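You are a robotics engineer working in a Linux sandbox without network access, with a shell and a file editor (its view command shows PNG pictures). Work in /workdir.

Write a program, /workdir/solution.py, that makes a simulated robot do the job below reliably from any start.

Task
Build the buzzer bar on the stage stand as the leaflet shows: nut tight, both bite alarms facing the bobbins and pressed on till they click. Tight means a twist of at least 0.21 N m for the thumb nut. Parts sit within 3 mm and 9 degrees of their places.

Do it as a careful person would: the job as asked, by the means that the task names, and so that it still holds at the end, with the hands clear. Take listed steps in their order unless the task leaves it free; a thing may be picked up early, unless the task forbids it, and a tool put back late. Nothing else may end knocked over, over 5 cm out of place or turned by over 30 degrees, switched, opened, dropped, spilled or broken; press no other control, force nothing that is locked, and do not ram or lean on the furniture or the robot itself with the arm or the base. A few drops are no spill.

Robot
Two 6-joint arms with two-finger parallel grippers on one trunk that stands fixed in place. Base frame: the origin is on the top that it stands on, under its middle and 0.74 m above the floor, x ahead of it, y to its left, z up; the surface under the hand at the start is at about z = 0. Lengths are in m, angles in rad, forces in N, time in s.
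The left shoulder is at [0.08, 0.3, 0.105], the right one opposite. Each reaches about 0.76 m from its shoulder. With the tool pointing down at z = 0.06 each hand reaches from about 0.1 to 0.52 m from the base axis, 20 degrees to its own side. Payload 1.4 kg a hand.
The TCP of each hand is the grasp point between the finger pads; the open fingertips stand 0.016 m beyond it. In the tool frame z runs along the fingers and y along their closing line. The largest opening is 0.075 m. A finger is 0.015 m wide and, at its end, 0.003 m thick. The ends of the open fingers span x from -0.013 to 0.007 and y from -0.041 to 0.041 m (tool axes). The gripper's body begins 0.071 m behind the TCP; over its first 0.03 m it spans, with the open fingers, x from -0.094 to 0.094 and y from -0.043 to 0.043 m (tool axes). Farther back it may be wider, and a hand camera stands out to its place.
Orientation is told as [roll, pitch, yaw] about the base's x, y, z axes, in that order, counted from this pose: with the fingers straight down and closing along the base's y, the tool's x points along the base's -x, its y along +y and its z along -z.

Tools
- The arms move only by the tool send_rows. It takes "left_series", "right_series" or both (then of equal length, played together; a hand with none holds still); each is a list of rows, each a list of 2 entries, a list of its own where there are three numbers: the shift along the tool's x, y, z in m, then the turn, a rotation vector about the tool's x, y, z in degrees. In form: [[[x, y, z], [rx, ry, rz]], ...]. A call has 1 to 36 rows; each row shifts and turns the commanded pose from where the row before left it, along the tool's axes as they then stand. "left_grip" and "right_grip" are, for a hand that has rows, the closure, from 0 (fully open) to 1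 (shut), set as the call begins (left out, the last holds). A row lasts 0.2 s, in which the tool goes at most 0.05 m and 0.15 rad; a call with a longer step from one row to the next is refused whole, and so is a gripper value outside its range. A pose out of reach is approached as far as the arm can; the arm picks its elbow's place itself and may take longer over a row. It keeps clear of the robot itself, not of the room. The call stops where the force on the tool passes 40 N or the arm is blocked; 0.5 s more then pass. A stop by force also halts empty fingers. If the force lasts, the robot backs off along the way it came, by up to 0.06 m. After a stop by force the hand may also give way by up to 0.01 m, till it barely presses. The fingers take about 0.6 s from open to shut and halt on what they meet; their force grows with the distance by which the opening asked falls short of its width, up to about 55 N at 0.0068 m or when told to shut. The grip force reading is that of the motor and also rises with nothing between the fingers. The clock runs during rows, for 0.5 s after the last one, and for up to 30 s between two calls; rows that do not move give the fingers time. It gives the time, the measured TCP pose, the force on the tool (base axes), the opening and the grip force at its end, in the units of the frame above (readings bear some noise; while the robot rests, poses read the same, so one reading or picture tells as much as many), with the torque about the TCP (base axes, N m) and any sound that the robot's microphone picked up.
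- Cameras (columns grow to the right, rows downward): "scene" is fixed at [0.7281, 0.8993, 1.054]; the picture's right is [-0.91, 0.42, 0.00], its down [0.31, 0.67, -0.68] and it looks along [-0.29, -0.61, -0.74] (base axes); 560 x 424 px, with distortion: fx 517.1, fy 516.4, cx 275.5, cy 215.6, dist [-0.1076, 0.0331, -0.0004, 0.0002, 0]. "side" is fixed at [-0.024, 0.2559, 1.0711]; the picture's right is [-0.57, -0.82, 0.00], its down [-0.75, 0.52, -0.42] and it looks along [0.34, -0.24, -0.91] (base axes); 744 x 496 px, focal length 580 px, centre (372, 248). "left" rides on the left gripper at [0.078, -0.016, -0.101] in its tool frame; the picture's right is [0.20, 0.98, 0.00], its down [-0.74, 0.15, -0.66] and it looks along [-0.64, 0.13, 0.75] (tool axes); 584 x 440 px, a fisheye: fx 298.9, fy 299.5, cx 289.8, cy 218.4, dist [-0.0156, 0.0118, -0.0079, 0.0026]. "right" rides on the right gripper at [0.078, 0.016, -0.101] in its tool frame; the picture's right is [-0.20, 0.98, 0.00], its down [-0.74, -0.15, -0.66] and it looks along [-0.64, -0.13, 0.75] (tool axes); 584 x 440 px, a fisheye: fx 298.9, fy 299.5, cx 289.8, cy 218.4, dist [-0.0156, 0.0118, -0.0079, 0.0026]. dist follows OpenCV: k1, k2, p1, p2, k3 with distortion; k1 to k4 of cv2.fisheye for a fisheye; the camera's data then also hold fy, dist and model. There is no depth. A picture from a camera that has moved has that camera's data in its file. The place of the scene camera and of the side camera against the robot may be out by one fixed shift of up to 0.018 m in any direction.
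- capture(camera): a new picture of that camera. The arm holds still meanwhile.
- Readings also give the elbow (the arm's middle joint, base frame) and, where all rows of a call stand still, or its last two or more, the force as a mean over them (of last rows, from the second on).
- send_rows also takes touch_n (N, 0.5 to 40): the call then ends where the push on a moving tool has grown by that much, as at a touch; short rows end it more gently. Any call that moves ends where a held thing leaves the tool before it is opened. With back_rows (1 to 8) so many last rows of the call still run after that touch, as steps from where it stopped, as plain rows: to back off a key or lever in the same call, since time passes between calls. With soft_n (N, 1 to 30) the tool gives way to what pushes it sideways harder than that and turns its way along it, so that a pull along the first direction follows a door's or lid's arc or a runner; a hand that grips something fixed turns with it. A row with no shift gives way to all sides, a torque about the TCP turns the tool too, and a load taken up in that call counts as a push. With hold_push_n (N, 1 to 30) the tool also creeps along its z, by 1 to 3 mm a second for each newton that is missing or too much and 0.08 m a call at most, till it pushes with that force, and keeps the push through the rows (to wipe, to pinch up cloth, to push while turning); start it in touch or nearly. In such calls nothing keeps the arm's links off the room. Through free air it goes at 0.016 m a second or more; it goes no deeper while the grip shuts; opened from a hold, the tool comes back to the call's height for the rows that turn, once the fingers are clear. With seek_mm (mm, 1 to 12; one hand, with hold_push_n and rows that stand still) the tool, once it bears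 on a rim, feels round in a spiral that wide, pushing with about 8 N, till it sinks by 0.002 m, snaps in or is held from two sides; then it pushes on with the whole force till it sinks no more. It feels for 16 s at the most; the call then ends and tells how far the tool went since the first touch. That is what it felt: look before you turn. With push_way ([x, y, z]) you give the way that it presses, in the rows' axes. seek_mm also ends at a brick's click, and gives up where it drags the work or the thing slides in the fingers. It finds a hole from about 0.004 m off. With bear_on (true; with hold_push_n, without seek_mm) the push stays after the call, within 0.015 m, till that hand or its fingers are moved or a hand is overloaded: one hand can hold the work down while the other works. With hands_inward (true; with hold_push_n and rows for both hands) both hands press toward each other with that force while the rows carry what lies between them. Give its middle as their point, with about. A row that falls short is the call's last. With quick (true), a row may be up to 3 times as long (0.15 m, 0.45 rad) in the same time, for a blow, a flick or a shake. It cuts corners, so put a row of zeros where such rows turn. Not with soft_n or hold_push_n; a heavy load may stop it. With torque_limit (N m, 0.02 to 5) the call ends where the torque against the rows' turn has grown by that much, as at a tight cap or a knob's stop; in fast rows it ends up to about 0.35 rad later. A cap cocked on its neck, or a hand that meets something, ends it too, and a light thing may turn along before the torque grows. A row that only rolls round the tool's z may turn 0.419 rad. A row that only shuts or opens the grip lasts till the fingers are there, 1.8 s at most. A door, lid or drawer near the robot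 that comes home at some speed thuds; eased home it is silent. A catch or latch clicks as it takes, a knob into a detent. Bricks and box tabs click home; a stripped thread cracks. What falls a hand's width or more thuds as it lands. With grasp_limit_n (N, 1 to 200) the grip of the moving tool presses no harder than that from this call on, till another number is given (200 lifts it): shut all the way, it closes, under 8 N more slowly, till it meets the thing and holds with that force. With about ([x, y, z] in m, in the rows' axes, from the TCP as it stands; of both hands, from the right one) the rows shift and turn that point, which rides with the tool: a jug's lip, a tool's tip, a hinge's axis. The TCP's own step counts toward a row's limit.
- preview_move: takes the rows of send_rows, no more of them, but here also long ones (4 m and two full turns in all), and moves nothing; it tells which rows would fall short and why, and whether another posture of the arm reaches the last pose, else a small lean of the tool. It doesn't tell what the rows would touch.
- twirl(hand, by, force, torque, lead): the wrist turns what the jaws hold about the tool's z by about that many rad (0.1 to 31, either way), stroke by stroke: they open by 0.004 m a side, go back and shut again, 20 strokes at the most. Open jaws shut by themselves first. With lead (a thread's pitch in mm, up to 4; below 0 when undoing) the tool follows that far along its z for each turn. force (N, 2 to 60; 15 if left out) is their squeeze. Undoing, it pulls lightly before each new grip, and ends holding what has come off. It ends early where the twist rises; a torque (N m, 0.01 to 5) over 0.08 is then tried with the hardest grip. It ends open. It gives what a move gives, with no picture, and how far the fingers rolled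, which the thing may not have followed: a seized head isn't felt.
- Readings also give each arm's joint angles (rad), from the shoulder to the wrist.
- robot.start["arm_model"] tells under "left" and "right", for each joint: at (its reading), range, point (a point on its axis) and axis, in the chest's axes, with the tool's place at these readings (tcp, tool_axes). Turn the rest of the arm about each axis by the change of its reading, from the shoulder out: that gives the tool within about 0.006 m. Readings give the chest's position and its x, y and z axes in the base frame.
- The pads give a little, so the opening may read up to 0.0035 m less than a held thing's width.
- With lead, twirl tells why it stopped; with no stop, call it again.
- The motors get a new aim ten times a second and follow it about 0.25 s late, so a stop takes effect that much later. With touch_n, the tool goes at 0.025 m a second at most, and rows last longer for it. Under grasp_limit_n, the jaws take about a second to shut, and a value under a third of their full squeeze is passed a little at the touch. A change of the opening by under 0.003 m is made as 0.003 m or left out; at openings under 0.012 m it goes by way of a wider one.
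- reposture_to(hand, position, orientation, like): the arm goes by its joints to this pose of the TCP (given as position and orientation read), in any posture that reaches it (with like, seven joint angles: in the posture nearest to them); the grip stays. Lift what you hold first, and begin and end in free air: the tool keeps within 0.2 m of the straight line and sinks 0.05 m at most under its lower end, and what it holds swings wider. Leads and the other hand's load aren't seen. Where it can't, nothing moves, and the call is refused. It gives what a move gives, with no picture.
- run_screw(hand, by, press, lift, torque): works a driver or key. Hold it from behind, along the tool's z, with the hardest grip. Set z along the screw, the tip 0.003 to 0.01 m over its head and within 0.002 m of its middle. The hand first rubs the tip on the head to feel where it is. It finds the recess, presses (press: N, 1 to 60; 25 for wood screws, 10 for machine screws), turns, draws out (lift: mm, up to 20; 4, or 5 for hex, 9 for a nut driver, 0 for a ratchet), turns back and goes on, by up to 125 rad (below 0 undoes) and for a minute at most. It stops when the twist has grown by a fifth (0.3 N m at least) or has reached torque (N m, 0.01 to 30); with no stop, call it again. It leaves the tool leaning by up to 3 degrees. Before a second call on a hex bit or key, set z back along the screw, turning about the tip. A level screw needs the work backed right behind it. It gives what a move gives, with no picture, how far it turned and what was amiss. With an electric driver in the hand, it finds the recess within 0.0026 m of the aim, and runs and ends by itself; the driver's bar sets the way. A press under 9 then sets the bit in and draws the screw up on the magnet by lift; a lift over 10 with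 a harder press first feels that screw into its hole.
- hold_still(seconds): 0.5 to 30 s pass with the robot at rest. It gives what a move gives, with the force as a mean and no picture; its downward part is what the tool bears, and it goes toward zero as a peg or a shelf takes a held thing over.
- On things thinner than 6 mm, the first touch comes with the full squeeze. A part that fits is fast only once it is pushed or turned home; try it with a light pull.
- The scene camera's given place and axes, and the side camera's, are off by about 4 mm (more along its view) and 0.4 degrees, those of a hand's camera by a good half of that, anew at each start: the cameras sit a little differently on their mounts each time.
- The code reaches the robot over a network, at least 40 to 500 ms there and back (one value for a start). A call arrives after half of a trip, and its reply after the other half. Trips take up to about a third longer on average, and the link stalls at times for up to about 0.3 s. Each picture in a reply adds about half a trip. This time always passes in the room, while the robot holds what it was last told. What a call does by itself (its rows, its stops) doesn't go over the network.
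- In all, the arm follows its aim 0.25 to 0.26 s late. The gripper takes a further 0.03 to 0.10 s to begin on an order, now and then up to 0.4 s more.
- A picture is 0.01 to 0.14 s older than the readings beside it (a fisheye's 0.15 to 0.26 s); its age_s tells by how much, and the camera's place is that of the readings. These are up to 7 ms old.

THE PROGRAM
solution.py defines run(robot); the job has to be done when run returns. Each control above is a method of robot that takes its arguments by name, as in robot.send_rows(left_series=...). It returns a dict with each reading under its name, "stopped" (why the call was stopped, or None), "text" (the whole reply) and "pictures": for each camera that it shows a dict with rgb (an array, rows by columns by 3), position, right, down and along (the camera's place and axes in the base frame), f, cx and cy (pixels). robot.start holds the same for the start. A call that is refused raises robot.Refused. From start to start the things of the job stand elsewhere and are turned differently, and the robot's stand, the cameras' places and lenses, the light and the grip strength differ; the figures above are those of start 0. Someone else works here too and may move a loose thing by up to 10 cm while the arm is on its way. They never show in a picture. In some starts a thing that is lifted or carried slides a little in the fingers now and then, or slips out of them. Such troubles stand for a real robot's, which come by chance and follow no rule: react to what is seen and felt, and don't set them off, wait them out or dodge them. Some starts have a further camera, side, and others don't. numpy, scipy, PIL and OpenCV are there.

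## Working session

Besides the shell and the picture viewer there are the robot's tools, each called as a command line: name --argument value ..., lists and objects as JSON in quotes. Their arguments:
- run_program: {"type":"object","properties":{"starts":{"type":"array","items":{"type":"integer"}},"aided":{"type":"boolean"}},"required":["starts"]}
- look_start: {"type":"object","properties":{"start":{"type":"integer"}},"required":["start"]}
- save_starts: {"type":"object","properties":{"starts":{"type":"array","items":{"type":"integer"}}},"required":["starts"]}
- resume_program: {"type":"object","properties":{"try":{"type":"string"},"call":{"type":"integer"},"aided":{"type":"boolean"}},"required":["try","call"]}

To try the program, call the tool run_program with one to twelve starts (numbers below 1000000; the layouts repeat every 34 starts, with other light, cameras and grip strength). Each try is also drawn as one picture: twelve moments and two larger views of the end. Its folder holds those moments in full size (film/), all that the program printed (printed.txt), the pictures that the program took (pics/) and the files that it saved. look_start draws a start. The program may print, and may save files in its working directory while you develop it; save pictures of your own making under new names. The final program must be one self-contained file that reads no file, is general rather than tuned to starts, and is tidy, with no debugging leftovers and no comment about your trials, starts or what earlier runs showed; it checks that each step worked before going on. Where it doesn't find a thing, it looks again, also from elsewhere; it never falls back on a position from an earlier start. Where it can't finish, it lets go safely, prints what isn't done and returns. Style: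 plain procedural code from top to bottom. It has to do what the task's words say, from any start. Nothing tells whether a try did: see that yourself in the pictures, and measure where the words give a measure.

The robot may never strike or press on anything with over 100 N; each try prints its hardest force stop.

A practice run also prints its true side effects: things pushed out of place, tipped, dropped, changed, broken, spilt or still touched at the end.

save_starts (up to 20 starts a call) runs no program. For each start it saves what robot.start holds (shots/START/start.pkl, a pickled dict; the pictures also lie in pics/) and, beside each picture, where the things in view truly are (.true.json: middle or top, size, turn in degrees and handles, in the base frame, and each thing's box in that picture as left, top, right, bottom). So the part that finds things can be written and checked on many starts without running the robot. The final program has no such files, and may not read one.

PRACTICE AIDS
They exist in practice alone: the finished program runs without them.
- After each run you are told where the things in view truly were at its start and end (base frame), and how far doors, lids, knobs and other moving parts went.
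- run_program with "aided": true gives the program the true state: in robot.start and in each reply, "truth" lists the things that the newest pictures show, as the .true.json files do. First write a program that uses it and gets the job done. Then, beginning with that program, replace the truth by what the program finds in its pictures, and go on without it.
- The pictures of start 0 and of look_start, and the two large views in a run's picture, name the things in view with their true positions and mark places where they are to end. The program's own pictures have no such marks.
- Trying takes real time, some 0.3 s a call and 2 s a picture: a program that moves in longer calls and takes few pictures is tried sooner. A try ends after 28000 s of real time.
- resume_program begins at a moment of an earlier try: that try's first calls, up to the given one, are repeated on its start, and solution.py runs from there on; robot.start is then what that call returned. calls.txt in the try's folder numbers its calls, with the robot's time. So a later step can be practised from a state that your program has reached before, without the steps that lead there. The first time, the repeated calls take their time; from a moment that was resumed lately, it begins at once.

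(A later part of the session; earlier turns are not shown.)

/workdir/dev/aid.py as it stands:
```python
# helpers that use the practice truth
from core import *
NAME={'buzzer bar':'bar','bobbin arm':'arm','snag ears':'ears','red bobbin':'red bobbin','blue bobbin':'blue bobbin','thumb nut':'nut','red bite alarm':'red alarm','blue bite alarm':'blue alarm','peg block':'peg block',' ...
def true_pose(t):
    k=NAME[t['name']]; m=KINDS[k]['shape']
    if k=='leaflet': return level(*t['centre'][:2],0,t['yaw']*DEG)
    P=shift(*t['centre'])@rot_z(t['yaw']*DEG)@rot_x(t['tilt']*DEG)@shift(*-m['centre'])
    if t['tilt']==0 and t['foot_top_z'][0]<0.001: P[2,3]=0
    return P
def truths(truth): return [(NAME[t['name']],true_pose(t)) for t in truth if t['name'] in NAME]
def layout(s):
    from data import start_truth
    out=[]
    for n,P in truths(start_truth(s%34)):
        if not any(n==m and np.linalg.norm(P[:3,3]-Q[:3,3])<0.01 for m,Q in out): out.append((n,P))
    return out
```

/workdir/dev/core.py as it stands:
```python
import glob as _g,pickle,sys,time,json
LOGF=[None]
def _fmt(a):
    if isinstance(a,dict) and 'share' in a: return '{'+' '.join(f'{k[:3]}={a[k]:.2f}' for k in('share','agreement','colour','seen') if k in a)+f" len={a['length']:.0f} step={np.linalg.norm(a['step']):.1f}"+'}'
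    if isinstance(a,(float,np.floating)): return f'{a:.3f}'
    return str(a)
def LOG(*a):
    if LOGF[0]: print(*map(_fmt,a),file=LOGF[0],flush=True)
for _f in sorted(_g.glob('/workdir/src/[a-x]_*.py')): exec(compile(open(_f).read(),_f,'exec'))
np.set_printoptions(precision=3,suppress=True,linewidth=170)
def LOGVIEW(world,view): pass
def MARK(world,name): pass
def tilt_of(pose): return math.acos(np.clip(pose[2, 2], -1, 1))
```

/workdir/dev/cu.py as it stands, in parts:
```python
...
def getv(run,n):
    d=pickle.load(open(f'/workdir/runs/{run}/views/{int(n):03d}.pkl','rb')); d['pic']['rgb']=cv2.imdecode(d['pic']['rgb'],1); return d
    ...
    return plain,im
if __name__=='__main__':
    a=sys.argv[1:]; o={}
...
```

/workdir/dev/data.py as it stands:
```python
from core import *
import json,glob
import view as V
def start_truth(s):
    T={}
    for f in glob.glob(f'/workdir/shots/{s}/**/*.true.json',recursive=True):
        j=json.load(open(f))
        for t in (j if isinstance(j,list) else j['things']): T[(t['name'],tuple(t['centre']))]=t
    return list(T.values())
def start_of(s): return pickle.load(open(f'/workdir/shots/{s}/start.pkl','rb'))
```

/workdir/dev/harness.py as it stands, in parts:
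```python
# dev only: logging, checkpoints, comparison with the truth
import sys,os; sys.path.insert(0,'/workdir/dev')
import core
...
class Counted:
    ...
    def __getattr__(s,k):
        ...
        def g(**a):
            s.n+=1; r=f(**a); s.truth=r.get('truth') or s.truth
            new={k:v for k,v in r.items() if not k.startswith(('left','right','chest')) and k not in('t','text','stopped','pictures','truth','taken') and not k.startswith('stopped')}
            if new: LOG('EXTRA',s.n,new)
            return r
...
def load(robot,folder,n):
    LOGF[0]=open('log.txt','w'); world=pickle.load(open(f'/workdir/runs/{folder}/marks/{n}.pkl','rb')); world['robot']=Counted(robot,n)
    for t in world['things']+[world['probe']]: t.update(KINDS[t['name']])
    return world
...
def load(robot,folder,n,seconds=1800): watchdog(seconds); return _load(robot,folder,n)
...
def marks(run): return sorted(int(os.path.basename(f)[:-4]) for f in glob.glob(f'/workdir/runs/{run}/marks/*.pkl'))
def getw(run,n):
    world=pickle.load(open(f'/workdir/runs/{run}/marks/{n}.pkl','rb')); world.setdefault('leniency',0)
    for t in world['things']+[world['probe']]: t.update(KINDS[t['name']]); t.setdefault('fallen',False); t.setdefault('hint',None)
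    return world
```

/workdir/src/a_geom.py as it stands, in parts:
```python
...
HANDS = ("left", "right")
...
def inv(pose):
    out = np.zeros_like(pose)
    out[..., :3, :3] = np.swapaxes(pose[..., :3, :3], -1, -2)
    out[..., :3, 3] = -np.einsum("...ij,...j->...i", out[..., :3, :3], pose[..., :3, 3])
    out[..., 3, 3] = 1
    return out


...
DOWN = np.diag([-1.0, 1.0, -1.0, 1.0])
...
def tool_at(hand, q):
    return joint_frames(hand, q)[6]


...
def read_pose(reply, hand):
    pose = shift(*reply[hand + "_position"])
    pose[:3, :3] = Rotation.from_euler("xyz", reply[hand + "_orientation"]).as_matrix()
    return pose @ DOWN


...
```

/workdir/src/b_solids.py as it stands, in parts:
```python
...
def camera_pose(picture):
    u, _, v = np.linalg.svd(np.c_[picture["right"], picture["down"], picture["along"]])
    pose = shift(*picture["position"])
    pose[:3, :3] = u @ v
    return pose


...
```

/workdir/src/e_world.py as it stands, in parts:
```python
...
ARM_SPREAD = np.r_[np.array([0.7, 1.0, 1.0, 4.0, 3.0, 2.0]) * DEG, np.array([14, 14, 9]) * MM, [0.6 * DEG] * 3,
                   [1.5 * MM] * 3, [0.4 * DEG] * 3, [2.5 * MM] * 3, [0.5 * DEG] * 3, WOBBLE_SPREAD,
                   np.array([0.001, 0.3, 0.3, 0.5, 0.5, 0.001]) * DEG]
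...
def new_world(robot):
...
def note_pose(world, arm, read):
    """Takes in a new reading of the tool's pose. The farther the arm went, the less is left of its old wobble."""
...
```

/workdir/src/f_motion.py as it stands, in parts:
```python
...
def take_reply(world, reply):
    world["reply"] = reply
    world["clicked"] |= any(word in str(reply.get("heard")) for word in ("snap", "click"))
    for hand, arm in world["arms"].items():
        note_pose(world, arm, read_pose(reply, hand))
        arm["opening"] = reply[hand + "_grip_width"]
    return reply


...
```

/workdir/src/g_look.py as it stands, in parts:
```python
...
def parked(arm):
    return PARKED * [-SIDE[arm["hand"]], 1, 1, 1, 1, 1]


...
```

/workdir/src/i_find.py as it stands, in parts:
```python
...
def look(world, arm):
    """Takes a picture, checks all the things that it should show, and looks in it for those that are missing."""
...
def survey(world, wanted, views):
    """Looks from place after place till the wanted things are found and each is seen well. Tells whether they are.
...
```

```bash
cd /workdir; grep -n '^found\|^hint\|^MARK\|^PICK\|^PUT\|^LOST\|HALT\|HEARD' runs/019_start105/log.txt | cut -c1-150 | head -120; ls runs/019_start105; python3 -c "
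import sys; sys.path.insert(0,'dev')
from aid import layout
import numpy as np
np.set_printoptions(precision=3,suppress=True)
for x in layout(105%34): print(x if not isinstance(x,tuple) else (x[0], x[1][:3,3], round(np.degrees(np.arctan2(x[1][1,0],x[1][0,0])))))
"
```

```text
2:hint leaflet [ 0.575 -0.236 -2.546] [0. 0. 1.] 1.679 {sha=0.97 agr=0.95 col=0.00 see=0.62 len=505 step=2.1}
3:found stand [ 0.341  0.023 -2.331] [0. 0. 1.] 2.575 {sha=0.78 agr=0.79 col=0.00 see=0.98 len=662 step=0.5}
4:found bar [0.319 0.158 0.818] [0. 0. 1.] 2.399 {sha=0.86 agr=0.66 col=0.00 see=0.75 len=427 step=0.8}
5:found ears [ 0.472  0.232 -0.062] [0. 0. 1.] 2.734 {sha=0.90 agr=0.84 col=0.00 see=1.00 len=341 step=0.8}
6:found red bobbin [0.418 0.039 2.548] [0. 0. 1.] 2.556 {sha=0.85 agr=0.80 col=0.78 see=1.00 len=123 step=1.8}
7:found blue bobbin [ 0.309 -0.094 -1.96 ] [0. 0. 1.] 2.810 {sha=0.87 agr=0.91 col=0.97 see=1.00 len=125 step=1.1}
8:found arm [ 0.403  0.349 -0.319] [0. 0. 1.] 2.479 {sha=0.67 agr=0.69 col=0.00 see=1.00 len=217 step=1.2}
9:hint arm [ 0.642 -0.044  1.069] [0. 0. 1.] 1.078 {sha=0.44 agr=0.83 col=0.00 see=1.00 len=112 step=1.0}
18:found red alarm [ 0.674  0.137 -1.981] [0.    0.988 0.156] 2.500 {sha=0.91 agr=0.75 col=0.79 see=1.00 len=181 step=5.1}
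19:found peg block [0.685 0.232 0.702] [0. 0. 1.] 2.223 {sha=0.81 agr=0.47 col=0.00 see=1.00 len=62 step=1.5}
20:found red bobbin [0.443 0.078 0.535] [0. 0. 1.] 2.625 {sha=0.84 agr=0.86 col=0.73 see=1.00 len=122 step=0.9}
21:hint arm [ 0.396  0.113 -1.175] [0. 0. 1.] 1.043 {sha=0.42 agr=0.88 col=0.00 see=1.00 len=131 step=2.7}
29:found blue alarm [ 0.228 -0.018 -1.496] [0.    0.988 0.156] 2.311 {sha=0.78 agr=0.92 col=0.89 see=1.00 len=430 step=4.3}
30:hint arm [ 0.288 -0.339  0.332] [0. 0. 1.] 1.026 {sha=0.46 agr=0.88 col=0.00 see=0.85 len=139 step=3.1}
39:hint peg block [ 0.611  0.098 -2.352] [0. 0. 1.] 1.127 {sha=0.64 agr=0.54 col=0.00 see=0.68 len=98 step=2.6}
40:found nut [0.209 0.232 1.311] [0. 0. 1.] 2.821 {sha=0.95 agr=0.92 col=0.00 see=1.00 len=134 step=0.7}
52:hint leaflet [ 0.499 -0.277 -2.407] [0. 0. 1.] 1.477 {sha=0.98 agr=0.94 col=0.00 see=0.47 len=446 step=1.3}
53:found red alarm [ 0.571  0.008 -2.564] [0.    0.988 0.156] 2.406 {sha=0.87 agr=0.78 col=0.75 see=1.00 len=250 step=1.1}
54:found peg block [ 0.617  0.109 -0.992] [0. 0. 1.] 2.198 {sha=0.80 agr=0.79 col=0.00 see=1.00 len=94 step=2.7}
55:found red bobbin [ 0.383  0.018 -0.674] [0. 0. 1.] 2.486 {sha=0.75 agr=0.81 col=0.81 see=1.00 len=181 step=0.9}
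65:hint leaflet [ 0.475 -0.264 -2.515] [0. 0. 1.] 1.344 {sha=0.96 agr=0.94 col=0.00 see=0.53 len=502 step=2.6}
66:hint arm [ 0.593 -0.083  1.122] [0. 0. 1.] 1.131 {sha=0.46 agr=0.94 col=0.00 see=1.00 len=123 step=1.3}
80:found peg block [ 0.154 -0.145 -2.444] [0. 0. 1.] 2.273 {sha=0.74 agr=0.82 col=0.00 see=1.00 len=233 step=4.9}
81:hint arm [ 0.212 -0.209  1.419] [0. 0. 1.] 1.107 {sha=0.40 agr=0.67 col=0.00 see=0.45 len=113 step=4.0}
90:found leaflet [ 0.515 -0.267 -2.552] [0. 0. 1.] 2.564 {sha=0.98 agr=0.95 col=0.00 see=0.84 len=755 step=3.5}
91:found arm [ 0.211 -0.182 -2.806] [0. 0. 1.] 2.502 {sha=0.73 agr=0.75 col=0.00 see=1.00 len=336 step=1.0}
153:found red alarm [ 0.635  0.143 -2.286] [0.    0.988 0.156] 2.356 {sha=0.82 agr=0.80 col=0.84 see=0.67 len=171 step=3.7}
165:found red alarm [0.569 0.006 0.477] [ 0. -1.  0.] 2.394 {sha=0.80 agr=0.81 col=0.65 see=1.00 len=216 step=1.6}
166:found peg block [ 0.598  0.093 -2.307] [0. 0. 1.] 2.225 {sha=0.75 agr=0.82 col=0.00 see=1.00 len=85 step=2.7}
178:hint peg block [0.495 0.64  0.513] [0. 0. 1.] 1.035 {sha=0.70 agr=0.68 col=0.00 see=0.60 len=70 step=1.5}
187:hint ears [ 0.042 -0.027  2.948] [0. 0. 1.] 1.254 {sha=0.80 agr=0.67 col=0.00 see=0.49 len=303 step=0.1}
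245:found ears [ 0.098 -0.055 -0.529] [0. 0. 1.] 2.291 {sha=0.86 agr=0.69 col=0.00 see=0.74 len=399 step=3.8}
246:found red alarm [ 0.592  0.131 -2.185] [0.    0.988 0.156] 2.532 {sha=0.88 agr=0.79 col=0.82 see=1.00 len=199 step=3.2}
247:found peg block [ 0.195 -0.174  1.151] [0. 0. 1.] 2.377 {sha=0.85 agr=0.64 col=0.00 see=0.77 len=282 step=3.2}
248:found blue bobbin [ 0.327 -0.052 -1.63 ] [0. 0. 1.] 2.528 {sha=0.84 agr=0.81 col=0.70 see=1.00 len=220 step=2.4}
265:found blue alarm [ 0.275  0.048 -1.01 ] [0.    0.988 0.156] 2.210 {sha=0.73 agr=0.88 col=0.91 see=1.00 len=420 step=5.1}
266:found red bobbin [ 0.418  0.117 -2.149] [0. 0. 1.] 2.380 {sha=0.82 agr=0.77 col=0.71 see=0.98 len=157 step=1.5}
272:found nut [ 0.212  0.227 -0.794] [0. 0. 1.] 2.581 {sha=0.78 agr=0.77 col=0.00 see=1.00 len=221 step=1.7}
273:hint arm [0.005 0.685 0.387] [0. 0. 1.] 1.123 {sha=0.44 agr=0.92 col=0.00 see=1.00 len=113 step=2.0}
287:hint bar [0.308 0.193 0.93 ] [0. 0. 1.] 1.246 {sha=0.77 agr=0.68 col=0.00 see=0.63 len=549 step=4.2}
288:found arm [ 0.374  0.434 -0.236] [0. 0. 1.] 2.417 {sha=0.64 agr=0.76 col=0.00 see=1.00 len=202 step=1.9}
289:hint arm [0.344 0.116 1.213] [0. 0. 1.] 1.059 {sha=0.45 agr=0.87 col=0.00 see=0.65 len=211 step=2.6}
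301:found bar [0.296 0.19  0.975] [0. 0. 1.] 2.399 {sha=0.73 agr=0.75 col=0.00 see=1.00 len=1038 step=5.0}
302:found arm [0.652 0.696 3.496] [0. 0. 1.] 1.995 {sha=0.57 agr=0.75 col=0.00 see=0.89 len=110 step=2.7}
311:hint peg block [0.371 0.708 2.469] [0. 0. 1.] 1.111 {sha=0.57 agr=0.57 col=0.00 see=1.00 len=123 step=3.4}
312:found nut [0.205 0.26  1.144] [0. 0. 1.] 2.867 {sha=0.93 agr=0.94 col=0.00 see=1.00 len=136 step=0.2}
322:found peg block [ 0.608  0.102 -0.986] [0. 0. 1.] 2.168 {sha=0.69 agr=0.43 col=0.00 see=1.00 len=149 step=3.6}
351:hint ears [0.429 0.296 0.056] [0. 0. 1.] 1.330 {sha=0.92 agr=0.73 col=0.00 see=0.52 len=309 step=1.7}
352:hint arm [ 0.331  0.107 -0.831] [0. 0. 1.] 1.094 {sha=0.40 agr=0.82 col=0.00 see=1.00 len=416 step=1.3}
362:found ears [0.431 0.28  0.149] [0. 0. 1.] 2.413 {sha=0.94 agr=0.68 col=0.00 see=0.86 len=622 step=4.3}
363:hint arm [0.32  0.079 0.414] [0. 0. 1.] 0.969 {sha=0.45 agr=0.79 col=0.00 see=0.46 len=199 step=4.4}
384:found arm [ 0.328  0.104 -0.702] [0. 0. 1.] 2.127 {sha=0.45 agr=0.90 col=0.00 see=1.00 len=369 step=1.6}
398:found nut [0.199 0.261 2.68 ] [0. 0. 1.] 2.712 {sha=0.87 agr=0.94 col=0.00 see=1.00 len=184 step=0.4}
429:PICK arm left 0.084 0.048 0.000 [ 0.     0.     0.017  2.221 -2.221 -0.   ] [0.325 0.112 0.017]
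438:hint red alarm [ 0.553  0.004 -2.559] [0.    0.988 0.156] 1.207 {sha=0.74 agr=0.74 col=0.62 see=0.73 len=274 step=3.1}
439:hint arm [0.064 0.539 0.358] [0. 0. 1.] 1.116 {sha=0.44 agr=0.76 col=0.00 see=1.00 len=113 step=2.9}
449:hint red alarm [ 0.554 -0.003 -2.409] [0.    0.927 0.375] 1.114 {sha=0.71 agr=0.85 col=0.82 see=0.57 len=217 step=4.8}
450:found nut [0.216 0.225 0.025] [0. 0. 1.] 2.729 {sha=0.87 agr=0.94 col=0.00 see=0.83 len=111 step=1.2}
451:found red bobbin [0.374 0.014 3.016] [0. 0. 1.] 2.597 {sha=0.82 agr=0.78 col=0.75 see=1.00 len=320 step=0.8}
452:hint arm [ 0.62  -0.123 -2.412] [0. 0. 1.] 1.138 {sha=0.42 agr=0.84 col=0.00 see=1.00 len=64 step=1.3}
458:found blue bobbin [ 0.25  -0.108 -1.497] [0. 0. 1.] 2.285 {sha=0.76 agr=0.57 col=0.96 see=1.00 len=145 step=1.2}
467:found bar [0.284 0.137 0.757] [0. 0. 1.] 2.465 {sha=0.81 agr=0.75 col=0.00 see=0.93 len=906 step=1.2}
480:found blue alarm [ 0.232 -0.028 -2.121] [0.    0.988 0.156] 2.532 {sha=0.83 agr=0.94 col=0.94 see=0.73 len=319 step=4.4}
481:found arm [ 0.381  0.32  -0.384] [0. 0. 1.] 2.216 {sha=0.64 agr=0.69 col=0.00 see=0.96 len=264 step=3.5}
492:found ears [0.424 0.197 0.536] [0. 0. 1.] 2.652 {sha=0.91 agr=0.83 col=0.00 see=1.00 len=780 step=0.9}
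503:found red alarm [ 0.558 -0.002 -2.625] [0.    0.988 0.156] 2.413 {sha=0.75 agr=0.88 col=0.45 see=1.00 len=314 step=1.9}
526:found peg block [ 0.605  0.086 -0.713] [0. 0. 1.] 2.354 {sha=0.72 agr=0.54 col=0.00 see=1.00 len=142 step=2.9}
595:hint ears [ 0.042 -0.03  -2.417] [0. 0. 1.] 1.233 {sha=0.87 agr=0.38 col=0.00 see=0.75 len=212 step=1.8}
617:hint arm [0.692 0.548 2.909] [0. 0. 1.] 1.053 {sha=0.61 agr=0.80 col=0.00 see=0.52 len=66 step=1.9}
644:found arm [ 0.627 -0.125 -2.335] [0. 0. 1.] 2.217 {sha=0.52 agr=0.99 col=0.00 see=1.00 len=46 step=0.9}
645:PICK red alarm left 0.128 0.063 0.000 [ 0.     0.011  0.049  1.948 -1.948  0.486] [0.544 0.042 0.03 ]
652:found arm [ 0.656 -0.179  0.589] [0. 0. 1.] 2.131 {sha=0.58 agr=0.57 col=0.00 see=1.00 len=123 step=4.3}
664:PUT red alarm [0.296 0.382 0.   ]
722:hint arm [ 0.632 -0.106 -2.016] [0. 0. 1.] 1.172 {sha=0.47 agr=0.75 col=0.00 see=1.00 len=59 step=1.0}
727:hint arm [ 0.635 -0.103 -1.998] [0. 0. 1.] 1.382 {sha=0.68 agr=0.96 col=0.00 see=1.00 len=32 step=0.7}
731:hint arm [ 0.572 -0.088  0.962] [0. 0. 1.] 1.499 {sha=0.94 agr=0.84 col=0.00 see=0.79 len=42 step=2.6}
746:hint arm [ 0.209 -0.18  -2.764] [0. 0. 1.] 1.167 {sha=0.54 agr=0.43 col=0.00 see=0.94 len=225 step=0.5}
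757:found peg block [0.601 0.239 0.609] [0. 0. 1.] 2.366 {sha=0.78 agr=0.73 col=0.00 see=1.00 len=115 step=2.3}
758:found red bobbin [ 0.404  0.102 -2.573] [0. 0. 1.] 2.621 {sha=0.87 agr=0.79 col=0.74 see=1.00 len=140 step=1.4}
759:found blue bobbin [ 0.312 -0.051  0.796] [0. 0. 1.] 2.191 {sha=0.69 agr=0.82 col=0.82 see=1.00 len=205 step=0.8}
772:found arm [ 0.212 -0.179 -2.607] [0. 0. 1.] 2.123 {sha=0.61 agr=0.41 col=0.00 see=0.92 len=203 step=1.8}
786:found blue bobbin [ 0.314 -0.047  0.77 ] [0. 0. 1.] 2.304 {sha=0.77 agr=0.84 col=0.89 see=1.00 len=209 step=1.0}
806:MARK step bar 189 474.000 look 89
833:found arm [ 0.287 -0.138 -2.604] [0. 0. 1.] 2.605 {sha=0.72 agr=0.88 col=0.00 see=1.00 len=519 step=1.4}
842:PICK bar left 0.092 0.051 0.000 [ 0.     0.     0.017  3.142 -0.     0.   ] [0.282 0.137 0.017]
852:found red bobbin [0.374 0.014 2.451] [0. 0. 1.] 2.676 {sha=0.86 agr=0.81 col=0.86 see=1.00 len=247 step=2.2}
896:found red bobbin [0.42  0.101 0.696] [0. 0. 1.] 2.554 {sha=0.86 agr=0.77 col=0.76 see=1.00 len=150 step=1.9}
897:found blue bobbin [ 0.329 -0.056  1.616] [0. 0. 1.] 2.457 {sha=0.83 agr=0.80 col=0.76 see=1.00 len=218 step=1.8}
898:found arm [ 0.35   0.407 -0.123] [0. 0. 1.] 2.401 {sha=0.80 agr=0.94 col=0.00 see=1.00 len=98 step=1.5}
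928:MARK lined 221 553.200 look 100
950:hint arm [ 0.427  0.304 -1.815] [0. 0. 1.] 1.039 {sha=0.52 agr=0.66 col=0.00 see=1.00 len=150 step=2.1}
962:found red bobbin [0.375 0.011 2.405] [0. 0. 1.] 2.594 {sha=0.78 agr=0.79 col=0.77 see=1.00 len=227 step=1.1}
964:MARK step nut 234 569.100 look 102
976:found arm [ 0.385  0.323 -0.452] [0. 0. 1.] 2.756 {sha=0.80 agr=0.88 col=0.00 see=1.00 len=322 step=2.0}
991:found red alarm [0.245 0.459 2.674] [0. 0. 1.] 2.264 {sha=0.93 agr=0.60 col=0.69 see=0.70 len=136 step=1.9}
992:found red bobbin [ 0.416  0.104 -2.307] [0. 0. 1.] 2.463 {sha=0.82 agr=0.72 col=0.81 see=1.00 len=167 step=2.0}
1000:found red bobbin [ 0.375  0.01  -2.927] [0. 0. 1.] 2.529 {sha=0.84 agr=0.75 col=0.84 see=1.00 len=283 step=1.6}
1002:PICK nut left 0.077 0.051 0.000 [-0.002  0.     0.018  0.     2.88   0.   ] [0.215 0.226 0.018]
1037:found peg block [0.595 0.076 2.188] [0. 0. 1.] 2.501 {sha=0.77 agr=0.78 col=0.00 see=1.00 len=168 step=3.0}
1047:found peg block [0.624 0.237 0.904] [0. 0. 1.] 2.348 {sha=0.74 agr=0.59 col=0.00 see=1.00 len=113 step=1.9}
1048:hint peg block [ 0.403  0.62  -3.221] [0. 0. 1.] 1.174 {sha=0.70 agr=0.54 col=0.00 see=1.00 len=87 step=3.2}
1049:found red bobbin [0.42  0.095 0.72 ] [0. 0. 1.] 2.572 {sha=0.86 agr=0.75 col=0.76 see=1.00 len=147 step=1.8}
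1061:found peg block [0.595 0.078 2.19 ] [0. 0. 1.] 2.447 {sha=0.76 agr=0.76 col=0.00 see=1.00 len=168 step=2.9}
1073:hint arm [ 0.704  0.1   -1.   ] [0. 0. 1.] 1.077 {sha=0.40 agr=0.99 col=0.00 see=1.00 len=134 step=0.8}
1075:MARK lined 258 623.300 look 112
1090:hint peg block [ 0.395  0.711 -2.723] [0. 0. 1.] 1.125 {sha=0.62 agr=0.53 col=0.00 see=1.00 len=96 step=2.7}
1091:hint arm [ 0.711  0.102 -1.032] [0. 0. 1.] 1.080 {sha=0.41 agr=1.00 col=0.00 see=1.00 len=144 step=1.2}
1102:found blue bobbin [ 0.251 -0.108  2.997] [0. 0. 1.] 2.715 {sha=0.84 agr=0.86 col=0.97 see=1.00 len=235 step=0.9}
1103:hint arm [ 0.208 -0.182 -2.824] [0. 0. 1.] 1.001 {sha=0.58 agr=0.31 col=0.00 see=1.00 len=292 step=2.0}
1129:hint arm [ 0.586 -0.083 -1.013] [0. 0. 1.] 0.895 {sha=0.53 agr=0.45 col=0.00 see=0.68 len=39 step=1.1}
1143:hint arm [0.133 0.426 2.462] [0. 0. 1.] 0.872 {sha=0.49 agr=0.85 col=0.00 see=0.94 len=127 step=3.6}
1147:HALT stopped in row 9 (left hand): the torque grew by the amount asked; the commanded pose is now the measured one [] [5.7, -4.4, 3.8]
1156:hint arm [0.122 0.444 2.802] [0. 0. 1.] 0.870 {sha=0.49 agr=0.90 col=0.00 see=0.85 len=120 step=2.6}
1158:MARK snug 312 813.500 look 118
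1169:hint arm [ 0.108  0.649 -0.522] [0. 0. 1.] 0.885 {sha=0.53 agr=0.70 col=0.00 see=1.00 len=121 step=4.8}
1171:MARK step arm 317 820.900 look 119
1183:found arm [ 0.208 -0.183 -2.808] [0. 0. 1.] 2.634 {sha=0.90 agr=0.84 col=0.00 see=0.83 len=405 step=1.0}
1194:PICK arm left 0.058 0.048 0.000 [-0.    -0.003  0.018 -2.082  2.082  0.274] [0.383 0.319 0.019]
1240:found red bobbin [ 0.409  0.102 -0.351] [0. 0. 1.] 2.581 {sha=0.85 agr=0.82 col=0.79 see=1.00 len=187 step=1.4}
1273:MARK lined 343 872.300 look 128
calls.txt
film
film.png
log.txt
marks
pics
printed.txt
solution.py
views
('bar', array([0.312, 0.157, 0.   ]), 49)
('arm', array([0.396, 0.352, 0.   ]), -19)
('ears', array([0.464, 0.235, 0.   ]), -7)
('red bobbin', array([0.416, 0.042, 0.   ]), 17)
('arm', array([ 0.267, -0.166,  0.   ]), -155)
('ears', array([ 0.074, -0.049,  0.   ]), -57)
('blue bobbin', array([ 0.303, -0.089,  0.   ]), -163)
('nut', array([0.237, 0.242, 0.   ]), -97)
('red alarm', array([0.608, 0.048, 0.012]), -147)
('blue alarm', array([0.276, 0.004, 0.023]), -92)
('leaflet', array([ 0.543, -0.237,  0.   ]), -136)
('peg block', array([ 0.141, -0.198,  0.   ]), -135)
('peg block', array([0.623, 0.13 , 0.   ]), -144)
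```

```bash
cd /workdir; sed -n 1,100p runs/019_start105/log.txt | cut -c1-150; cat dev/draw.py dev/view.py dev/replay.py | head -120
```

```text
look 1 left
hint leaflet [ 0.575 -0.236 -2.546] [0. 0. 1.] 1.679 {sha=0.97 agr=0.95 col=0.00 see=0.62 len=505 step=2.1}
found stand [ 0.341  0.023 -2.331] [0. 0. 1.] 2.575 {sha=0.78 agr=0.79 col=0.00 see=0.98 len=662 step=0.5}
found bar [0.319 0.158 0.818] [0. 0. 1.] 2.399 {sha=0.86 agr=0.66 col=0.00 see=0.75 len=427 step=0.8}
found ears [ 0.472  0.232 -0.062] [0. 0. 1.] 2.734 {sha=0.90 agr=0.84 col=0.00 see=1.00 len=341 step=0.8}
found red bobbin [0.418 0.039 2.548] [0. 0. 1.] 2.556 {sha=0.85 agr=0.80 col=0.78 see=1.00 len=123 step=1.8}
found blue bobbin [ 0.309 -0.094 -1.96 ] [0. 0. 1.] 2.810 {sha=0.87 agr=0.91 col=0.97 see=1.00 len=125 step=1.1}
found arm [ 0.403  0.349 -0.319] [0. 0. 1.] 2.479 {sha=0.67 agr=0.69 col=0.00 see=1.00 len=217 step=1.2}
hint arm [ 0.642 -0.044  1.069] [0. 0. 1.] 1.078 {sha=0.44 agr=0.83 col=0.00 see=1.00 len=112 step=1.0}
look 2 right
   shifted arm {sha=0.48 agr=-0.06 col=0.00 see=1.00 len=29 step=1.7}
   seen arm True 0.817 17.601 -0.025 {sha=0.63 agr=-0.06 col=0.00 see=1.00 len=25 step=2.3}
   shifted bar {sha=0.34 agr=-0.00 col=0.00 see=0.97 len=364 step=2.6}
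   seen bar True 0.929 80.149 -0.093 {sha=0.58 agr=0.69 col=0.00 see=0.46 len=176 step=6.1}
   seen stand True 0.723 63.082 -0.117 {sha=0.58 agr=0.87 col=0.00 see=0.41 len=299 step=4.6}
   vague ears False 1.000 67.462 -0.773 {sha=0.29 agr=-0.95 col=0.00 see=1.00 len=323 step=2.7}
   vague red bobbin False 1.000 22.105 -0.778 {sha=0.13 agr=-0.87 col=0.00 see=1.00 len=148 step=1.2}
found red alarm [ 0.674  0.137 -1.981] [0.    0.988 0.156] 2.500 {sha=0.91 agr=0.75 col=0.79 see=1.00 len=181 step=5.1}
found peg block [0.685 0.232 0.702] [0. 0. 1.] 2.223 {sha=0.81 agr=0.47 col=0.00 see=1.00 len=62 step=1.5}
found red bobbin [0.443 0.078 0.535] [0. 0. 1.] 2.625 {sha=0.84 agr=0.86 col=0.73 see=1.00 len=122 step=0.9}
hint arm [ 0.396  0.113 -1.175] [0. 0. 1.] 1.043 {sha=0.42 agr=0.88 col=0.00 see=1.00 len=131 step=2.7}
go left 0.384
look 3 left
   shifted stand {sha=0.70 agr=0.60 col=0.00 see=0.70 len=547 step=4.7}
   seen stand True 0.917 91.070 0.061 {sha=0.78 agr=0.58 col=0.00 see=0.69 len=533 step=5.0}
   shifted bar {sha=0.34 agr=-0.06 col=0.00 see=0.51 len=253 step=1.7}
   seen bar True 0.485 67.298 0.200 {sha=0.87 agr=0.72 col=0.00 see=0.75 len=405 step=4.3}
   seen blue bobbin True 1.000 26.066 0.143 {sha=0.81 agr=0.88 col=0.95 see=1.00 len=168 step=3.5}
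found blue alarm [ 0.228 -0.018 -1.496] [0.    0.988 0.156] 2.311 {sha=0.78 agr=0.92 col=0.89 see=1.00 len=430 step=4.3}
hint arm [ 0.288 -0.339  0.332] [0. 0. 1.] 1.026 {sha=0.46 agr=0.88 col=0.00 see=0.85 len=139 step=3.1}
go left 0.434
look 4 left
   seen bar True 0.440 79.826 0.160 {sha=0.84 agr=0.66 col=0.00 see=0.42 len=282 step=1.2}
   seen arm True 0.894 54.172 0.140 {sha=0.68 agr=0.74 col=0.00 see=0.82 len=191 step=2.2}
   seen ears True 1.000 87.344 0.122 {sha=0.93 agr=0.78 col=0.00 see=1.00 len=456 step=2.3}
   vague red bobbin False 1.000 23.627 -0.882 {sha=0.04 agr=-1.00 col=0.00 see=1.00 len=162 step=1.6}
   vague red alarm False 1.000 41.150 -0.937 {sha=0.02 agr=-1.00 col=0.00 see=1.00 len=159 step=0.8}
   vague peg block False 1.000 46.257 -0.709 {sha=0.16 agr=-0.76 col=0.00 see=1.00 len=118 step=1.1}
hint peg block [ 0.611  0.098 -2.352] [0. 0. 1.] 1.127 {sha=0.64 agr=0.54 col=0.00 see=0.68 len=98 step=2.6}
found nut [0.209 0.232 1.311] [0. 0. 1.] 2.821 {sha=0.95 agr=0.92 col=0.00 see=1.00 len=134 step=0.7}
go left 0.432
look 5 left
   seen bar True 0.311 125.331 0.099 {sha=0.78 agr=0.65 col=0.00 see=0.29 len=189 step=0.9}
   shifted stand {sha=0.88 agr=0.77 col=0.00 see=0.63 len=610 step=5.2}
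   seen stand True 0.704 117.907 0.184 {sha=0.88 agr=0.77 col=0.00 see=0.64 len=616 step=1.8}
   seen nut True 0.372 20.159 -0.049 {sha=0.88 agr=-0.02 col=0.00 see=0.39 len=40 step=0.5}
   seen blue bobbin True 1.000 27.505 -0.008 {sha=0.73 agr=0.22 col=0.92 see=1.00 len=211 step=2.2}
   seen blue alarm True 1.000 100.985 0.095 {sha=0.80 agr=0.95 col=0.93 see=1.00 len=464 step=2.3}
   vague red bobbin False 1.000 24.194 -0.725 {sha=0.20 agr=-0.99 col=0.00 see=1.00 len=162 step=3.1}
   vague red alarm False 0.922 37.396 -0.955 {sha=0.00 agr=-1.00 col=0.00 see=0.77 len=155 step=0.0}
   vague peg block False 0.188 14.534 -0.760 {sha=0.00 agr=-0.03 col=0.00 see=0.22 len=27 step=0.0}
hint leaflet [ 0.499 -0.277 -2.407] [0. 0. 1.] 1.477 {sha=0.98 agr=0.94 col=0.00 see=0.47 len=446 step=1.3}
found red alarm [ 0.571  0.008 -2.564] [0.    0.988 0.156] 2.406 {sha=0.87 agr=0.78 col=0.75 see=1.00 len=250 step=1.1}
found peg block [ 0.617  0.109 -0.992] [0. 0. 1.] 2.198 {sha=0.80 agr=0.79 col=0.00 see=1.00 len=94 step=2.7}
found red bobbin [ 0.383  0.018 -0.674] [0. 0. 1.] 2.486 {sha=0.75 agr=0.81 col=0.81 see=1.00 len=181 step=0.9}
go left 0.558
look 6 left
   seen blue alarm True 1.000 91.402 0.104 {sha=0.80 agr=0.94 col=0.89 see=1.00 len=417 step=1.9}
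   seen blue bobbin True 1.000 25.558 0.207 {sha=0.88 agr=0.87 col=0.98 see=1.00 len=162 step=2.4}
   seen stand True 0.981 107.411 0.126 {sha=0.83 agr=0.85 col=0.00 see=0.99 len=802 step=1.0}
   seen bar True 1.000 181.032 0.170 {sha=0.85 agr=0.67 col=0.00 see=1.00 len=682 step=1.2}
   seen red bobbin True 1.000 26.236 0.122 {sha=0.79 agr=0.76 col=0.86 see=1.00 len=157 step=1.8}
   seen red alarm True 1.000 46.976 0.104 {sha=0.81 agr=0.68 col=0.49 see=1.00 len=202 step=1.4}
   seen peg block True 1.000 48.991 0.091 {sha=0.74 agr=0.80 col=0.00 see=1.00 len=81 step=3.1}
hint leaflet [ 0.475 -0.264 -2.515] [0. 0. 1.] 1.344 {sha=0.96 agr=0.94 col=0.00 see=0.53 len=502 step=2.6}
hint arm [ 0.593 -0.083  1.122] [0. 0. 1.] 1.131 {sha=0.46 agr=0.94 col=0.00 see=1.00 len=123 step=1.3}
go left 0.683
look 7 left
   seen nut True 0.837 32.535 0.090 {sha=0.91 agr=0.88 col=0.00 see=0.87 len=125 step=1.0}
   seen arm True 1.000 66.426 0.101 {sha=0.64 agr=0.74 col=0.00 see=1.00 len=264 step=1.6}
   seen ears True 0.950 107.106 0.115 {sha=0.93 agr=0.87 col=0.00 see=0.85 len=336 step=1.1}
   vague peg block False 1.000 52.983 -0.835 {sha=0.05 agr=-0.86 col=0.00 see=1.00 len=143 step=0.6}
go right 0.676
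look 8 right
go right 0.995
look 9 right
   vague blue bobbin False 1.000 24.948 -0.485 {sha=0.42 agr=-0.84 col=0.00 see=1.00 len=158 step=2.6}
   vague nut False 1.000 15.564 -0.523 {sha=0.50 agr=-0.67 col=0.00 see=1.00 len=55 step=2.2}
   seen arm True 0.942 16.439 -0.046 {sha=0.52 agr=0.55 col=0.00 see=1.00 len=82 step=2.7}
found peg block [ 0.154 -0.145 -2.444] [0. 0. 1.] 2.273 {sha=0.74 agr=0.82 col=0.00 see=1.00 len=233 step=4.9}
hint arm [ 0.212 -0.209  1.419] [0. 0. 1.] 1.107 {sha=0.40 agr=0.67 col=0.00 see=0.45 len=113 step=4.0}
go left 0.908
look 10 left
   seen blue alarm True 0.946 79.604 0.063 {sha=0.76 agr=0.78 col=0.91 see=0.90 len=370 step=3.3}
   seen bar True 0.975 135.909 0.087 {sha=0.78 agr=0.53 col=0.00 see=0.96 len=540 step=1.8}
   seen stand True 0.777 110.327 0.188 {sha=0.89 agr=0.76 col=0.00 see=0.82 len=688 step=1.8}
   seen blue bobbin True 1.000 26.340 0.042 {sha=0.71 agr=0.80 col=0.86 see=1.00 len=209 step=1.8}
   seen ears True 0.317 36.240 0.123 {sha=0.93 agr=0.72 col=0.00 see=0.32 len=127 step=0.4}
   vague peg block False 1.000 78.263 -0.334 {sha=0.50 agr=-0.56 col=0.00 see=1.00 len=364 step=3.5}
found leaflet [ 0.515 -0.267 -2.552] [0. 0. 1.] 2.564 {sha=0.98 agr=0.95 col=0.00 see=0.84 len=755 step=3.5}
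found arm [ 0.211 -0.182 -2.806] [0. 0. 1.] 2.502 {sha=0.73 agr=0.75 col=0.00 see=1.00 len=336 step=1.0}
go left 0.562
look 11 left
   seen blue alarm True 0.151 20.470 0.148 {sha=0.85 agr=0.93 col=0.00 see=0.21 len=55 step=1.2}
   seen bar True 1.000 175.275 0.130 {sha=0.80 agr=0.87 col=0.00 see=1.00 len=743 step=1.4}
   seen nut True 0.302 23.598 0.080 {sha=0.90 agr=1.00 col=0.00 see=0.37 len=38 step=0.5}
   seen arm True 0.260 19.911 0.244 {sha=0.78 agr=0.76 col=0.00 see=0.17 len=58 step=1.0}
   seen ears True 0.699 85.240 0.012 {sha=0.82 agr=0.83 col=0.00 see=0.69 len=307 step=2.9}
   seen red bobbin True 1.000 27.155 0.146 {sha=0.82 agr=0.79 col=0.80 see=0.90 len=169 step=1.3}
   seen leaflet True 0.442 223.365 0.089 {sha=0.94 agr=0.97 col=0.00 see=0.61 len=625 step=1.3}
from core import *
import view as V
COL=[(150,110,70),(30,30,30),(90,90,90),(170,170,190),(220,30,30),(30,60,220),(200,160,40),(150,220,40),(210,170,110),(240,240,240),(110,110,130)]
def render(bodies,eye,at,n=420,fov=0.55):
    eye=np.array(eye,float); z=unit(np.array(at)-eye); x=unit(np.cross(z,UP+[0.001,0,0])); y=np.cross(z,x)
    g=np.linspace(-fov,fov,n); a,b=np.meshgrid(g,g); rays=unit(z+a.reshape(-1,1)*x+b.reshape(-1,1)*y)
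    d,p,w=cast(bodies,eye,rays); im=np.array(COL,float)[p].reshape(n,n,3); D=np.minimum(d,-eye[2]/np.minimum(rays[:,2],-1e-3)).reshape(n,n)
    e=np.abs(cv2.Laplacian(D,cv2.CV_64F))>0.0004; im[e]=im[e]*0.5+60*(im[e].sum(1)[:,None]<150)
    return im.astype(np.uint8)
def bodies_of(w,q={}):
    return [(t['shape'],pose_of(w,t)) for t in w['things'] if t['pose'] is not None]+fixtures(w)+[b for h,a in w['arms'].items() for b in arm_bodies(a,q.get(h))]
import numpy as np, cv2, json, pickle
def load(p):
    d=json.load(open(p.replace('.png','.json'))); d['rgb']=cv2.imread(p)[:,:,::-1].copy(); return d
def camT(p):
    M=np.eye(4); u,_,v=np.linalg.svd(np.c_[p['right'],p['down'],p['along']]); M[:3,:3]=u@v; M[:3,3]=p['position']; return M
def projc(p,X):
    x,y,z=X[...,0],X[...,1],X[...,2]
    m=p.get('model'); k=p.get('dist'); fy=p.get('fy',p['f'])
    if m=='fisheye':
        r=np.hypot(x,y)+1e-12; t=np.arctan2(r,z); t2=t*t
        s=t*(1+t2*(k[0]+t2*(k[1]+t2*(k[2]+t2*k[3]))))/r
        a,b=x*s,y*s
    else:
        a,b=x/z,y/z
        if m:
            r2=a*a+b*b; s=1+r2*(k[0]+r2*(k[1]+r2*k[4]))
            a,b=a*s+2*k[2]*a*b+k[3]*(r2+2*a*a), b*s+k[2]*(r2+2*b*b)+2*k[3]*a*b
    return np.stack([p['f']*a+p['cx'],fy*b+p['cy']],-1)
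def proj(p,X,C=None):
    C=camT(p) if C is None else C
    return projc(p,(np.asarray(X,float)-C[:3,3])@C[:3,:3])
def look(p,at,half=0.06,n=500,up=(0,0,1),C=None,gamma=1.0):
    C=camT(p) if C is None else C
    at=np.array(at,float); a=at-C[:3,3]; a/=np.linalg.norm(a)
    r=np.cross(a,up); r/=np.linalg.norm(r); d=np.cross(a,r)
    g=np.linspace(-half,half,n); X=at+g[None,:,None]*r+g[:,None,None]*d
    uv=proj(p,X,C).astype(np.float32)
    im=cv2.remap(p['rgb'],uv[...,0],uv[...,1],cv2.INTER_CUBIC)
    return (255*(im/255.)**gamma).astype(np.uint8)
def grid(ims,cols):
    h=max(i.shape[0] for i in ims); w=max(i.shape[1] for i in ims)
    W=np.zeros((h*((len(ims)+cols-1)//cols),w*cols,3),np.uint8)
    for k,i in enumerate(ims): W[(k//cols)*h:(k//cols)*h+i.shape[0],(k%cols)*w:(k%cols)*w+i.shape[1]]=i
    return W
def save(im,name='a'): cv2.imwrite(f'/workdir/pics/{name}.png',np.ascontiguousarray(im[:,:,::-1]))
from aid import *
from data import *
import types
def surveys():
    for f in sorted(glob.glob('/workdir/runs/007_start*/survey.pkl')):
        s=int(f.split('start')[1].split('/')[0])
        if len(sys.argv)>1 and sys.argv[1].isdigit() and str(s) not in sys.argv[1:]: continue
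        st,log=pickle.load(open(f,'rb')); yield s,new_world(types.SimpleNamespace(start=st)),log
def view_of(world,l):
    for h,R in l['reads'].items():
        if h!=l['hand']: note_pose(world,world['arms'][h],R)
    return view_from(world,world['arms'][l['hand']],l['pic'])
def overlay(world,v,k=1.0,things=None):
    im=cv2.resize(v['picture']['rgb'],None,fx=k,fy=k,interpolation=cv2.INTER_CUBIC); C=camera_of(v['arm'])
    for t in things or world['things']:
        if t['pose'] is None: continue
        X=inv(C)@pose_of(world,t)
        if showing(world,v,t)[0]==0: continue
        mk=outline(v,t['shape'],X,[],300)
        for u in (project(v['picture'],carry(X,mk['at']))+.5)*k: cv2.circle(im,(int(u[0]),int(u[1])),0,(0,255,0) if t['sure'] else (255,0,255),-1)
    return im
```

```bash
cd /workdir; cat dev/core.py dev/aid.py dev/ed.py; nproc; free -g | head -2; ls runs/007_start*/ | head -8
```

```text
import glob as _g,pickle,sys,time,json
LOGF=[None]
def _fmt(a):
    if isinstance(a,dict) and 'share' in a: return '{'+' '.join(f'{k[:3]}={a[k]:.2f}' for k in('share','agreement','colour','seen') if k in a)+f" len={a['length']:.0f} step={np.linalg.norm(a['step']):.1f}"+'}'
    if isinstance(a,(float,np.floating)): return f'{a:.3f}'
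    return str(a)
def LOG(*a):
    if LOGF[0]: print(*map(_fmt,a),file=LOGF[0],flush=True)
for _f in sorted(_g.glob('/workdir/src/[a-x]_*.py')): exec(compile(open(_f).read(),_f,'exec'))
np.set_printoptions(precision=3,suppress=True,linewidth=170)
def LOGVIEW(world,view): pass
def MARK(world,name): pass
def tilt_of(pose): return math.acos(np.clip(pose[2, 2], -1, 1))
# helpers that use the practice truth
from core import *
NAME={'buzzer bar':'bar','bobbin arm':'arm','snag ears':'ears','red bobbin':'red bobbin','blue bobbin':'blue bobbin','thumb nut':'nut','red bite alarm':'red alarm','blue bite alarm':'blue alarm','peg block':'peg block','leaflet':'leaflet'}
def true_pose(t):
    k=NAME[t['name']]; m=KINDS[k]['shape']
    if k=='leaflet': return level(*t['centre'][:2],0,t['yaw']*DEG)
    P=shift(*t['centre'])@rot_z(t['yaw']*DEG)@rot_x(t['tilt']*DEG)@shift(*-m['centre'])
    if t['tilt']==0 and t['foot_top_z'][0]<0.001: P[2,3]=0
    return P
def truths(truth): return [(NAME[t['name']],true_pose(t)) for t in truth if t['name'] in NAME]
def layout(s):
    from data import start_truth
    out=[]
    for n,P in truths(start_truth(s%34)):
        if not any(n==m and np.linalg.norm(P[:3,3]-Q[:3,3])<0.01 for m,Q in out): out.append((n,P))
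    return out
import re
def sub(f,a,b):
    f='/workdir/src/'+f; s=open(f).read(); assert s.count(a)==1,(f,a[:60],s.count(a)); open(f,'w').write(s.replace(a,b))
def fn(f,name,text):
    "replace (or with text='' delete) a top-level function"
    f='/workdir/src/'+f; s=open(f).read()
    m=re.search(r'^def '+name+r'\(.*?(?=^\n\n\S|\Z)',s,re.S|re.M); assert m,(f,name)
    open(f,'w').write(s[:m.start()]+text.lstrip('\n')+s[m.end():] if text else s[:m.start()]+s[m.end():].lstrip('\n'))
2
               total        used        free      shared  buff/cache   available
Mem:               3           0           3           0           0           3
runs/007_start104/:
calls.txt
film
film.png
pics
printed.txt
solution.py
survey.pkl
```

```bash
cd /workdir; cp -r src /tmp/src_before; cat > dev/assoc.py <<'EOF'
# replays the first looks of logged runs, with the arms' errors started off by a random amount
import sys,os; sys.path.insert(0,'/workdir/dev')
from harness import *
import core, types, io
from aid import layout
from cu import getv
def sources():
    for f in sorted(glob.glob('/workdir/runs/007_start*/survey.pkl')): yield f.split('/')[3]
    for f in sorted(glob.glob('/workdir/runs/0[12][0-9]_start*/views/008.pkl')):
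        if int(f.split('/')[3][:3])>=18: yield f.split('/')[3]
def load_src(run,N):
    if run[:3]=='007':
        st,log=pickle.load(open(f'/workdir/runs/{run}/survey.pkl','rb'))
        return st,[(l['hand'],l['pic'],l['reads']) for l in log[:N]]
    w=getw(run,marks(run)[0]); st={'pictures':{}, 't':0}
    for h,a in w['arms'].items():
        p=a.get('picture') or getv(run,1 if h=='left' else 2)['pic']; R=camera_pose(p)@inv(a['mount'])
        st['pictures'][h]=p; st[h+'_position']=R[:3,3]; st[h+'_orientation']=Rotation.from_matrix((R@DOWN)[:3,:3]).as_euler('xyz'); st[h+'_grip_width']=0.0749
    out=[]
    for n in range(1,N+1):
        d=getv(run,n)
        if d['opening']<0.074: break
        out.append((d['hand'],d['pic'],{h:tool_at(h,parked(w['arms'][h])) for h in HANDS} if n==1 else {}))
    return st,out
def replay(run,N,seed,scale,log=None):
    st,L=load_src(run,N); R=types.SimpleNamespace(start=st); w=new_world(R); rng=np.random.default_rng(seed); w['rng']=rng
    for a in w['arms'].values(): a['error']=rng.normal(size=36)*ARM_SPREAD*scale*(np.arange(36)<12)
    LOGF[0]=buf=io.StringIO()
    for h,p,reads in L:
        for k,P in reads.items():
            if k!=h: note_pose(w,w['arms'][k],P)
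        R.capture=lambda camera:{'pictures':{h:p}}
        look(w,w['arms'][h])
    text=buf.getvalue(); T=layout(int(run.split('start')[1]))
    A=[];B=[]
    for t in w['things']:
        if t['sure'] and t['name'] in('bar','ears','nut','red bobbin','blue bobbin','arm','peg block'):
            c=[P for n,P in T if n==t['name']]
            if c: A.append(t['pose'][:2,3]); B.append(min((P[:2,3] for P in c),key=lambda x:np.linalg.norm(x-A[-1])))
    A=np.array(A)@[1,1j];B=np.array(B)@[1,1j]; a=A-A.mean(); b=B-B.mean(); r=(b*a.conj()).sum(); e=np.abs(a*r/abs(r)-b)*1000
    return text,e,w
if __name__=='__main__':
    N,scale,seed,part=int(sys.argv[1]),float(sys.argv[2]),int(sys.argv[3]),int(sys.argv[4])
    for run in list(sources())[part::2]:
        t0=time.time(); text,e,w=replay(run,N,seed,scale); open(f'/tmp/as_{run}.txt','w').write(text)
        print(run,'looks',w['looks'],'sure',sum(t['sure'] for t in w['things']),'false',text.count(' False '),'shifted',text.count('shifted'),'skip',text.count('unclear'),'err med %.1f max %.1f'%(np.median(e),e.max()),'%.0fs'%(time.time()-t0),flush=True)
EOF
export OMP_NUM_THREADS=1 OPENBLAS_NUM_THREADS=1; (python3 dev/assoc.py 8 0.7 1 0 > /tmp/a0.txt 2>&1 & python3 dev/assoc.py 8 0.7 1 1 > /tmp/a1.txt 2>&1; wait); sort /tmp/a0.txt /tmp/a1.txt
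```

```text
                                                ^^^^^^^
                                                ^^^^^^^
                             ~~~~~~^^^^^^^^^^^^^^^^^^
                             ~~~~~~^^^^^^^^^^^^^^^^^^
    LOGVIEW(world, view)
    LOGVIEW(world, view)
    look(w,w['arms'][h])
    look(w,w['arms'][h])
    pickle.dump(dict(pic=pic,C=C,things=S,truth=R.truth,n=R.n,t=world['reply'].get('t'),hand=arm['hand'],tool=tool_of(arm),opening=arm['opening']),open(f"views/{world['looks']:03d}.pkl",'wb'))
    pickle.dump(dict(pic=pic,C=C,things=S,truth=R.truth,n=R.n,t=world['reply'].get('t'),hand=arm['hand'],tool=tool_of(arm),opening=arm['opening']),open(f"views/{world['looks']:03d}.pkl",'wb'))
    t0=time.time(); text,e,w=replay(run,N,seed,scale); open(f'/tmp/as_{run}.txt','w').write(text)
    t0=time.time(); text,e,w=replay(run,N,seed,scale); open(f'/tmp/as_{run}.txt','w').write(text)
    ~~~~^^^^^^^^^^^^^^^^
    ~~~~^^^^^^^^^^^^^^^^
    ~~~~~~~^^^^^^^^^^^^^
    ~~~~~~~^^^^^^^^^^^^^
  File "/workdir/dev/assoc.py", line 33, in replay
  File "/workdir/dev/assoc.py", line 33, in replay
  File "/workdir/dev/assoc.py", line 45, in <module>
  File "/workdir/dev/assoc.py", line 45, in <module>
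  File "/workdir/dev/harness.py", line 21, in logview
  File "/workdir/dev/harness.py", line 21, in logview
  File "/workdir/src/i_find.py", line 283, in look
  File "/workdir/src/i_find.py", line 283, in look
AttributeError: 'types.SimpleNamespace' object has no attribute 'truth'
AttributeError: 'types.SimpleNamespace' object has no attribute 'truth'
Traceback (most recent call last):
Traceback (most recent call last):
```

```bash
cd /workdir; sed -i 's/^from cu import getv/from cu import getv\ncore.LOGVIEW=lambda w,v:None/' dev/assoc.py; rm -rf views; cat > dev/as.sh <<'EOF'
#!/bin/bash
export OMP_NUM_THREADS=1 OPENBLAS_NUM_THREADS=1; cd /workdir
python3 dev/assoc.py $1 $2 $3 0 > /tmp/a0.txt 2>&1 & python3 dev/assoc.py $1 $2 $3 1 > /tmp/a1.txt 2>&1; wait; cat /tmp/a0.txt /tmp/a1.txt | cut -c1-150
EOF
chmod +x dev/as.sh; dev/as.sh 8 0.7 1
```

```text
007_start104 looks 8 sure 13 false 0 shifted 0 skip 0 err med 2.2 max 6.6 7s
007_start107 looks 8 sure 13 false 0 shifted 3 skip 0 err med 1.9 max 2.8 10s
007_start112 looks 8 sure 14 false 0 shifted 0 skip 0 err med 2.4 max 7.1 7s
007_start115 looks 8 sure 13 false 0 shifted 0 skip 0 err med 0.9 max 4.0 13s
007_start129 looks 8 sure 14 false 0 shifted 0 skip 0 err med 1.8 max 5.3 5s
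007_start133 looks 8 sure 11 false 3 shifted 0 skip 0 err med 2.3 max 4.8 11s
018_start18 looks 8 sure 12 false 2 shifted 3 skip 0 err med 2.8 max 11.2 9s
Traceback (most recent call last):
  File "/workdir/dev/assoc.py", line 46, in <module>
    t0=time.time(); text,e,w=replay(run,N,seed,scale); open(f'/tmp/as_{run}.txt','w').write(text)
                             ~~~~~~^^^^^^^^^^^^^^^^^^
  File "/workdir/dev/assoc.py", line 27, in replay
    st,L=load_src(run,N); R=types.SimpleNamespace(start=st); w=new_world(R); rng=np.random.default_rng(seed); w['rng']=rng
         ~~~~~~~~^^^^^^^
  File "/workdir/dev/assoc.py", line 16, in load_src
    w=getw(run,marks(run)[0]); st={'pictures':{}, 't':0}
               ~~~~~~~~~~^^^
IndexError: list index out of range
007_start105 looks 8 sure 7 false 10 shifted 1 skip 0 err med 47.8 max 109.9 19s
007_start111 looks 8 sure 14 false 0 shifted 2 skip 0 err med 54.2 max 488.8 7s
007_start114 looks 8 sure 13 false 0 shifted 2 skip 0 err med 1.7 max 4.7 7s
007_start116 looks 8 sure 14 false 1 shifted 0 skip 0 err med 1.1 max 4.7 8s
007_start132 looks 8 sure 14 false 0 shifted 0 skip 0 err med 1.3 max 4.1 5s
007_start134 looks 8 sure 14 false 0 shifted 0 skip 0 err med 65.6 max 548.1 7s
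018_start36 looks 8 sure 13 false 0 shifted 0 skip 0 err med 1.9 max 4.4 7s
018_start67 looks 8 sure 13 false 1 shifted 2 skip 0 err med 1.2 max 2.2 8s
019_start104 looks 8 sure 14 false 0 shifted 0 skip 0 err med 2.5 max 6.7 8s
019_start106 looks 8 sure 11 false 2 shifted 3 skip 0 err med 2.6 max 7.0 8s
019_start108 looks 8 sure 14 false 0 shifted 0 skip 0 err med 1.5 max 8.0 8s
019_start134 looks 8 sure 13 false 1 shifted 6 skip 0 err med 77.0 max 538.5 7s
```

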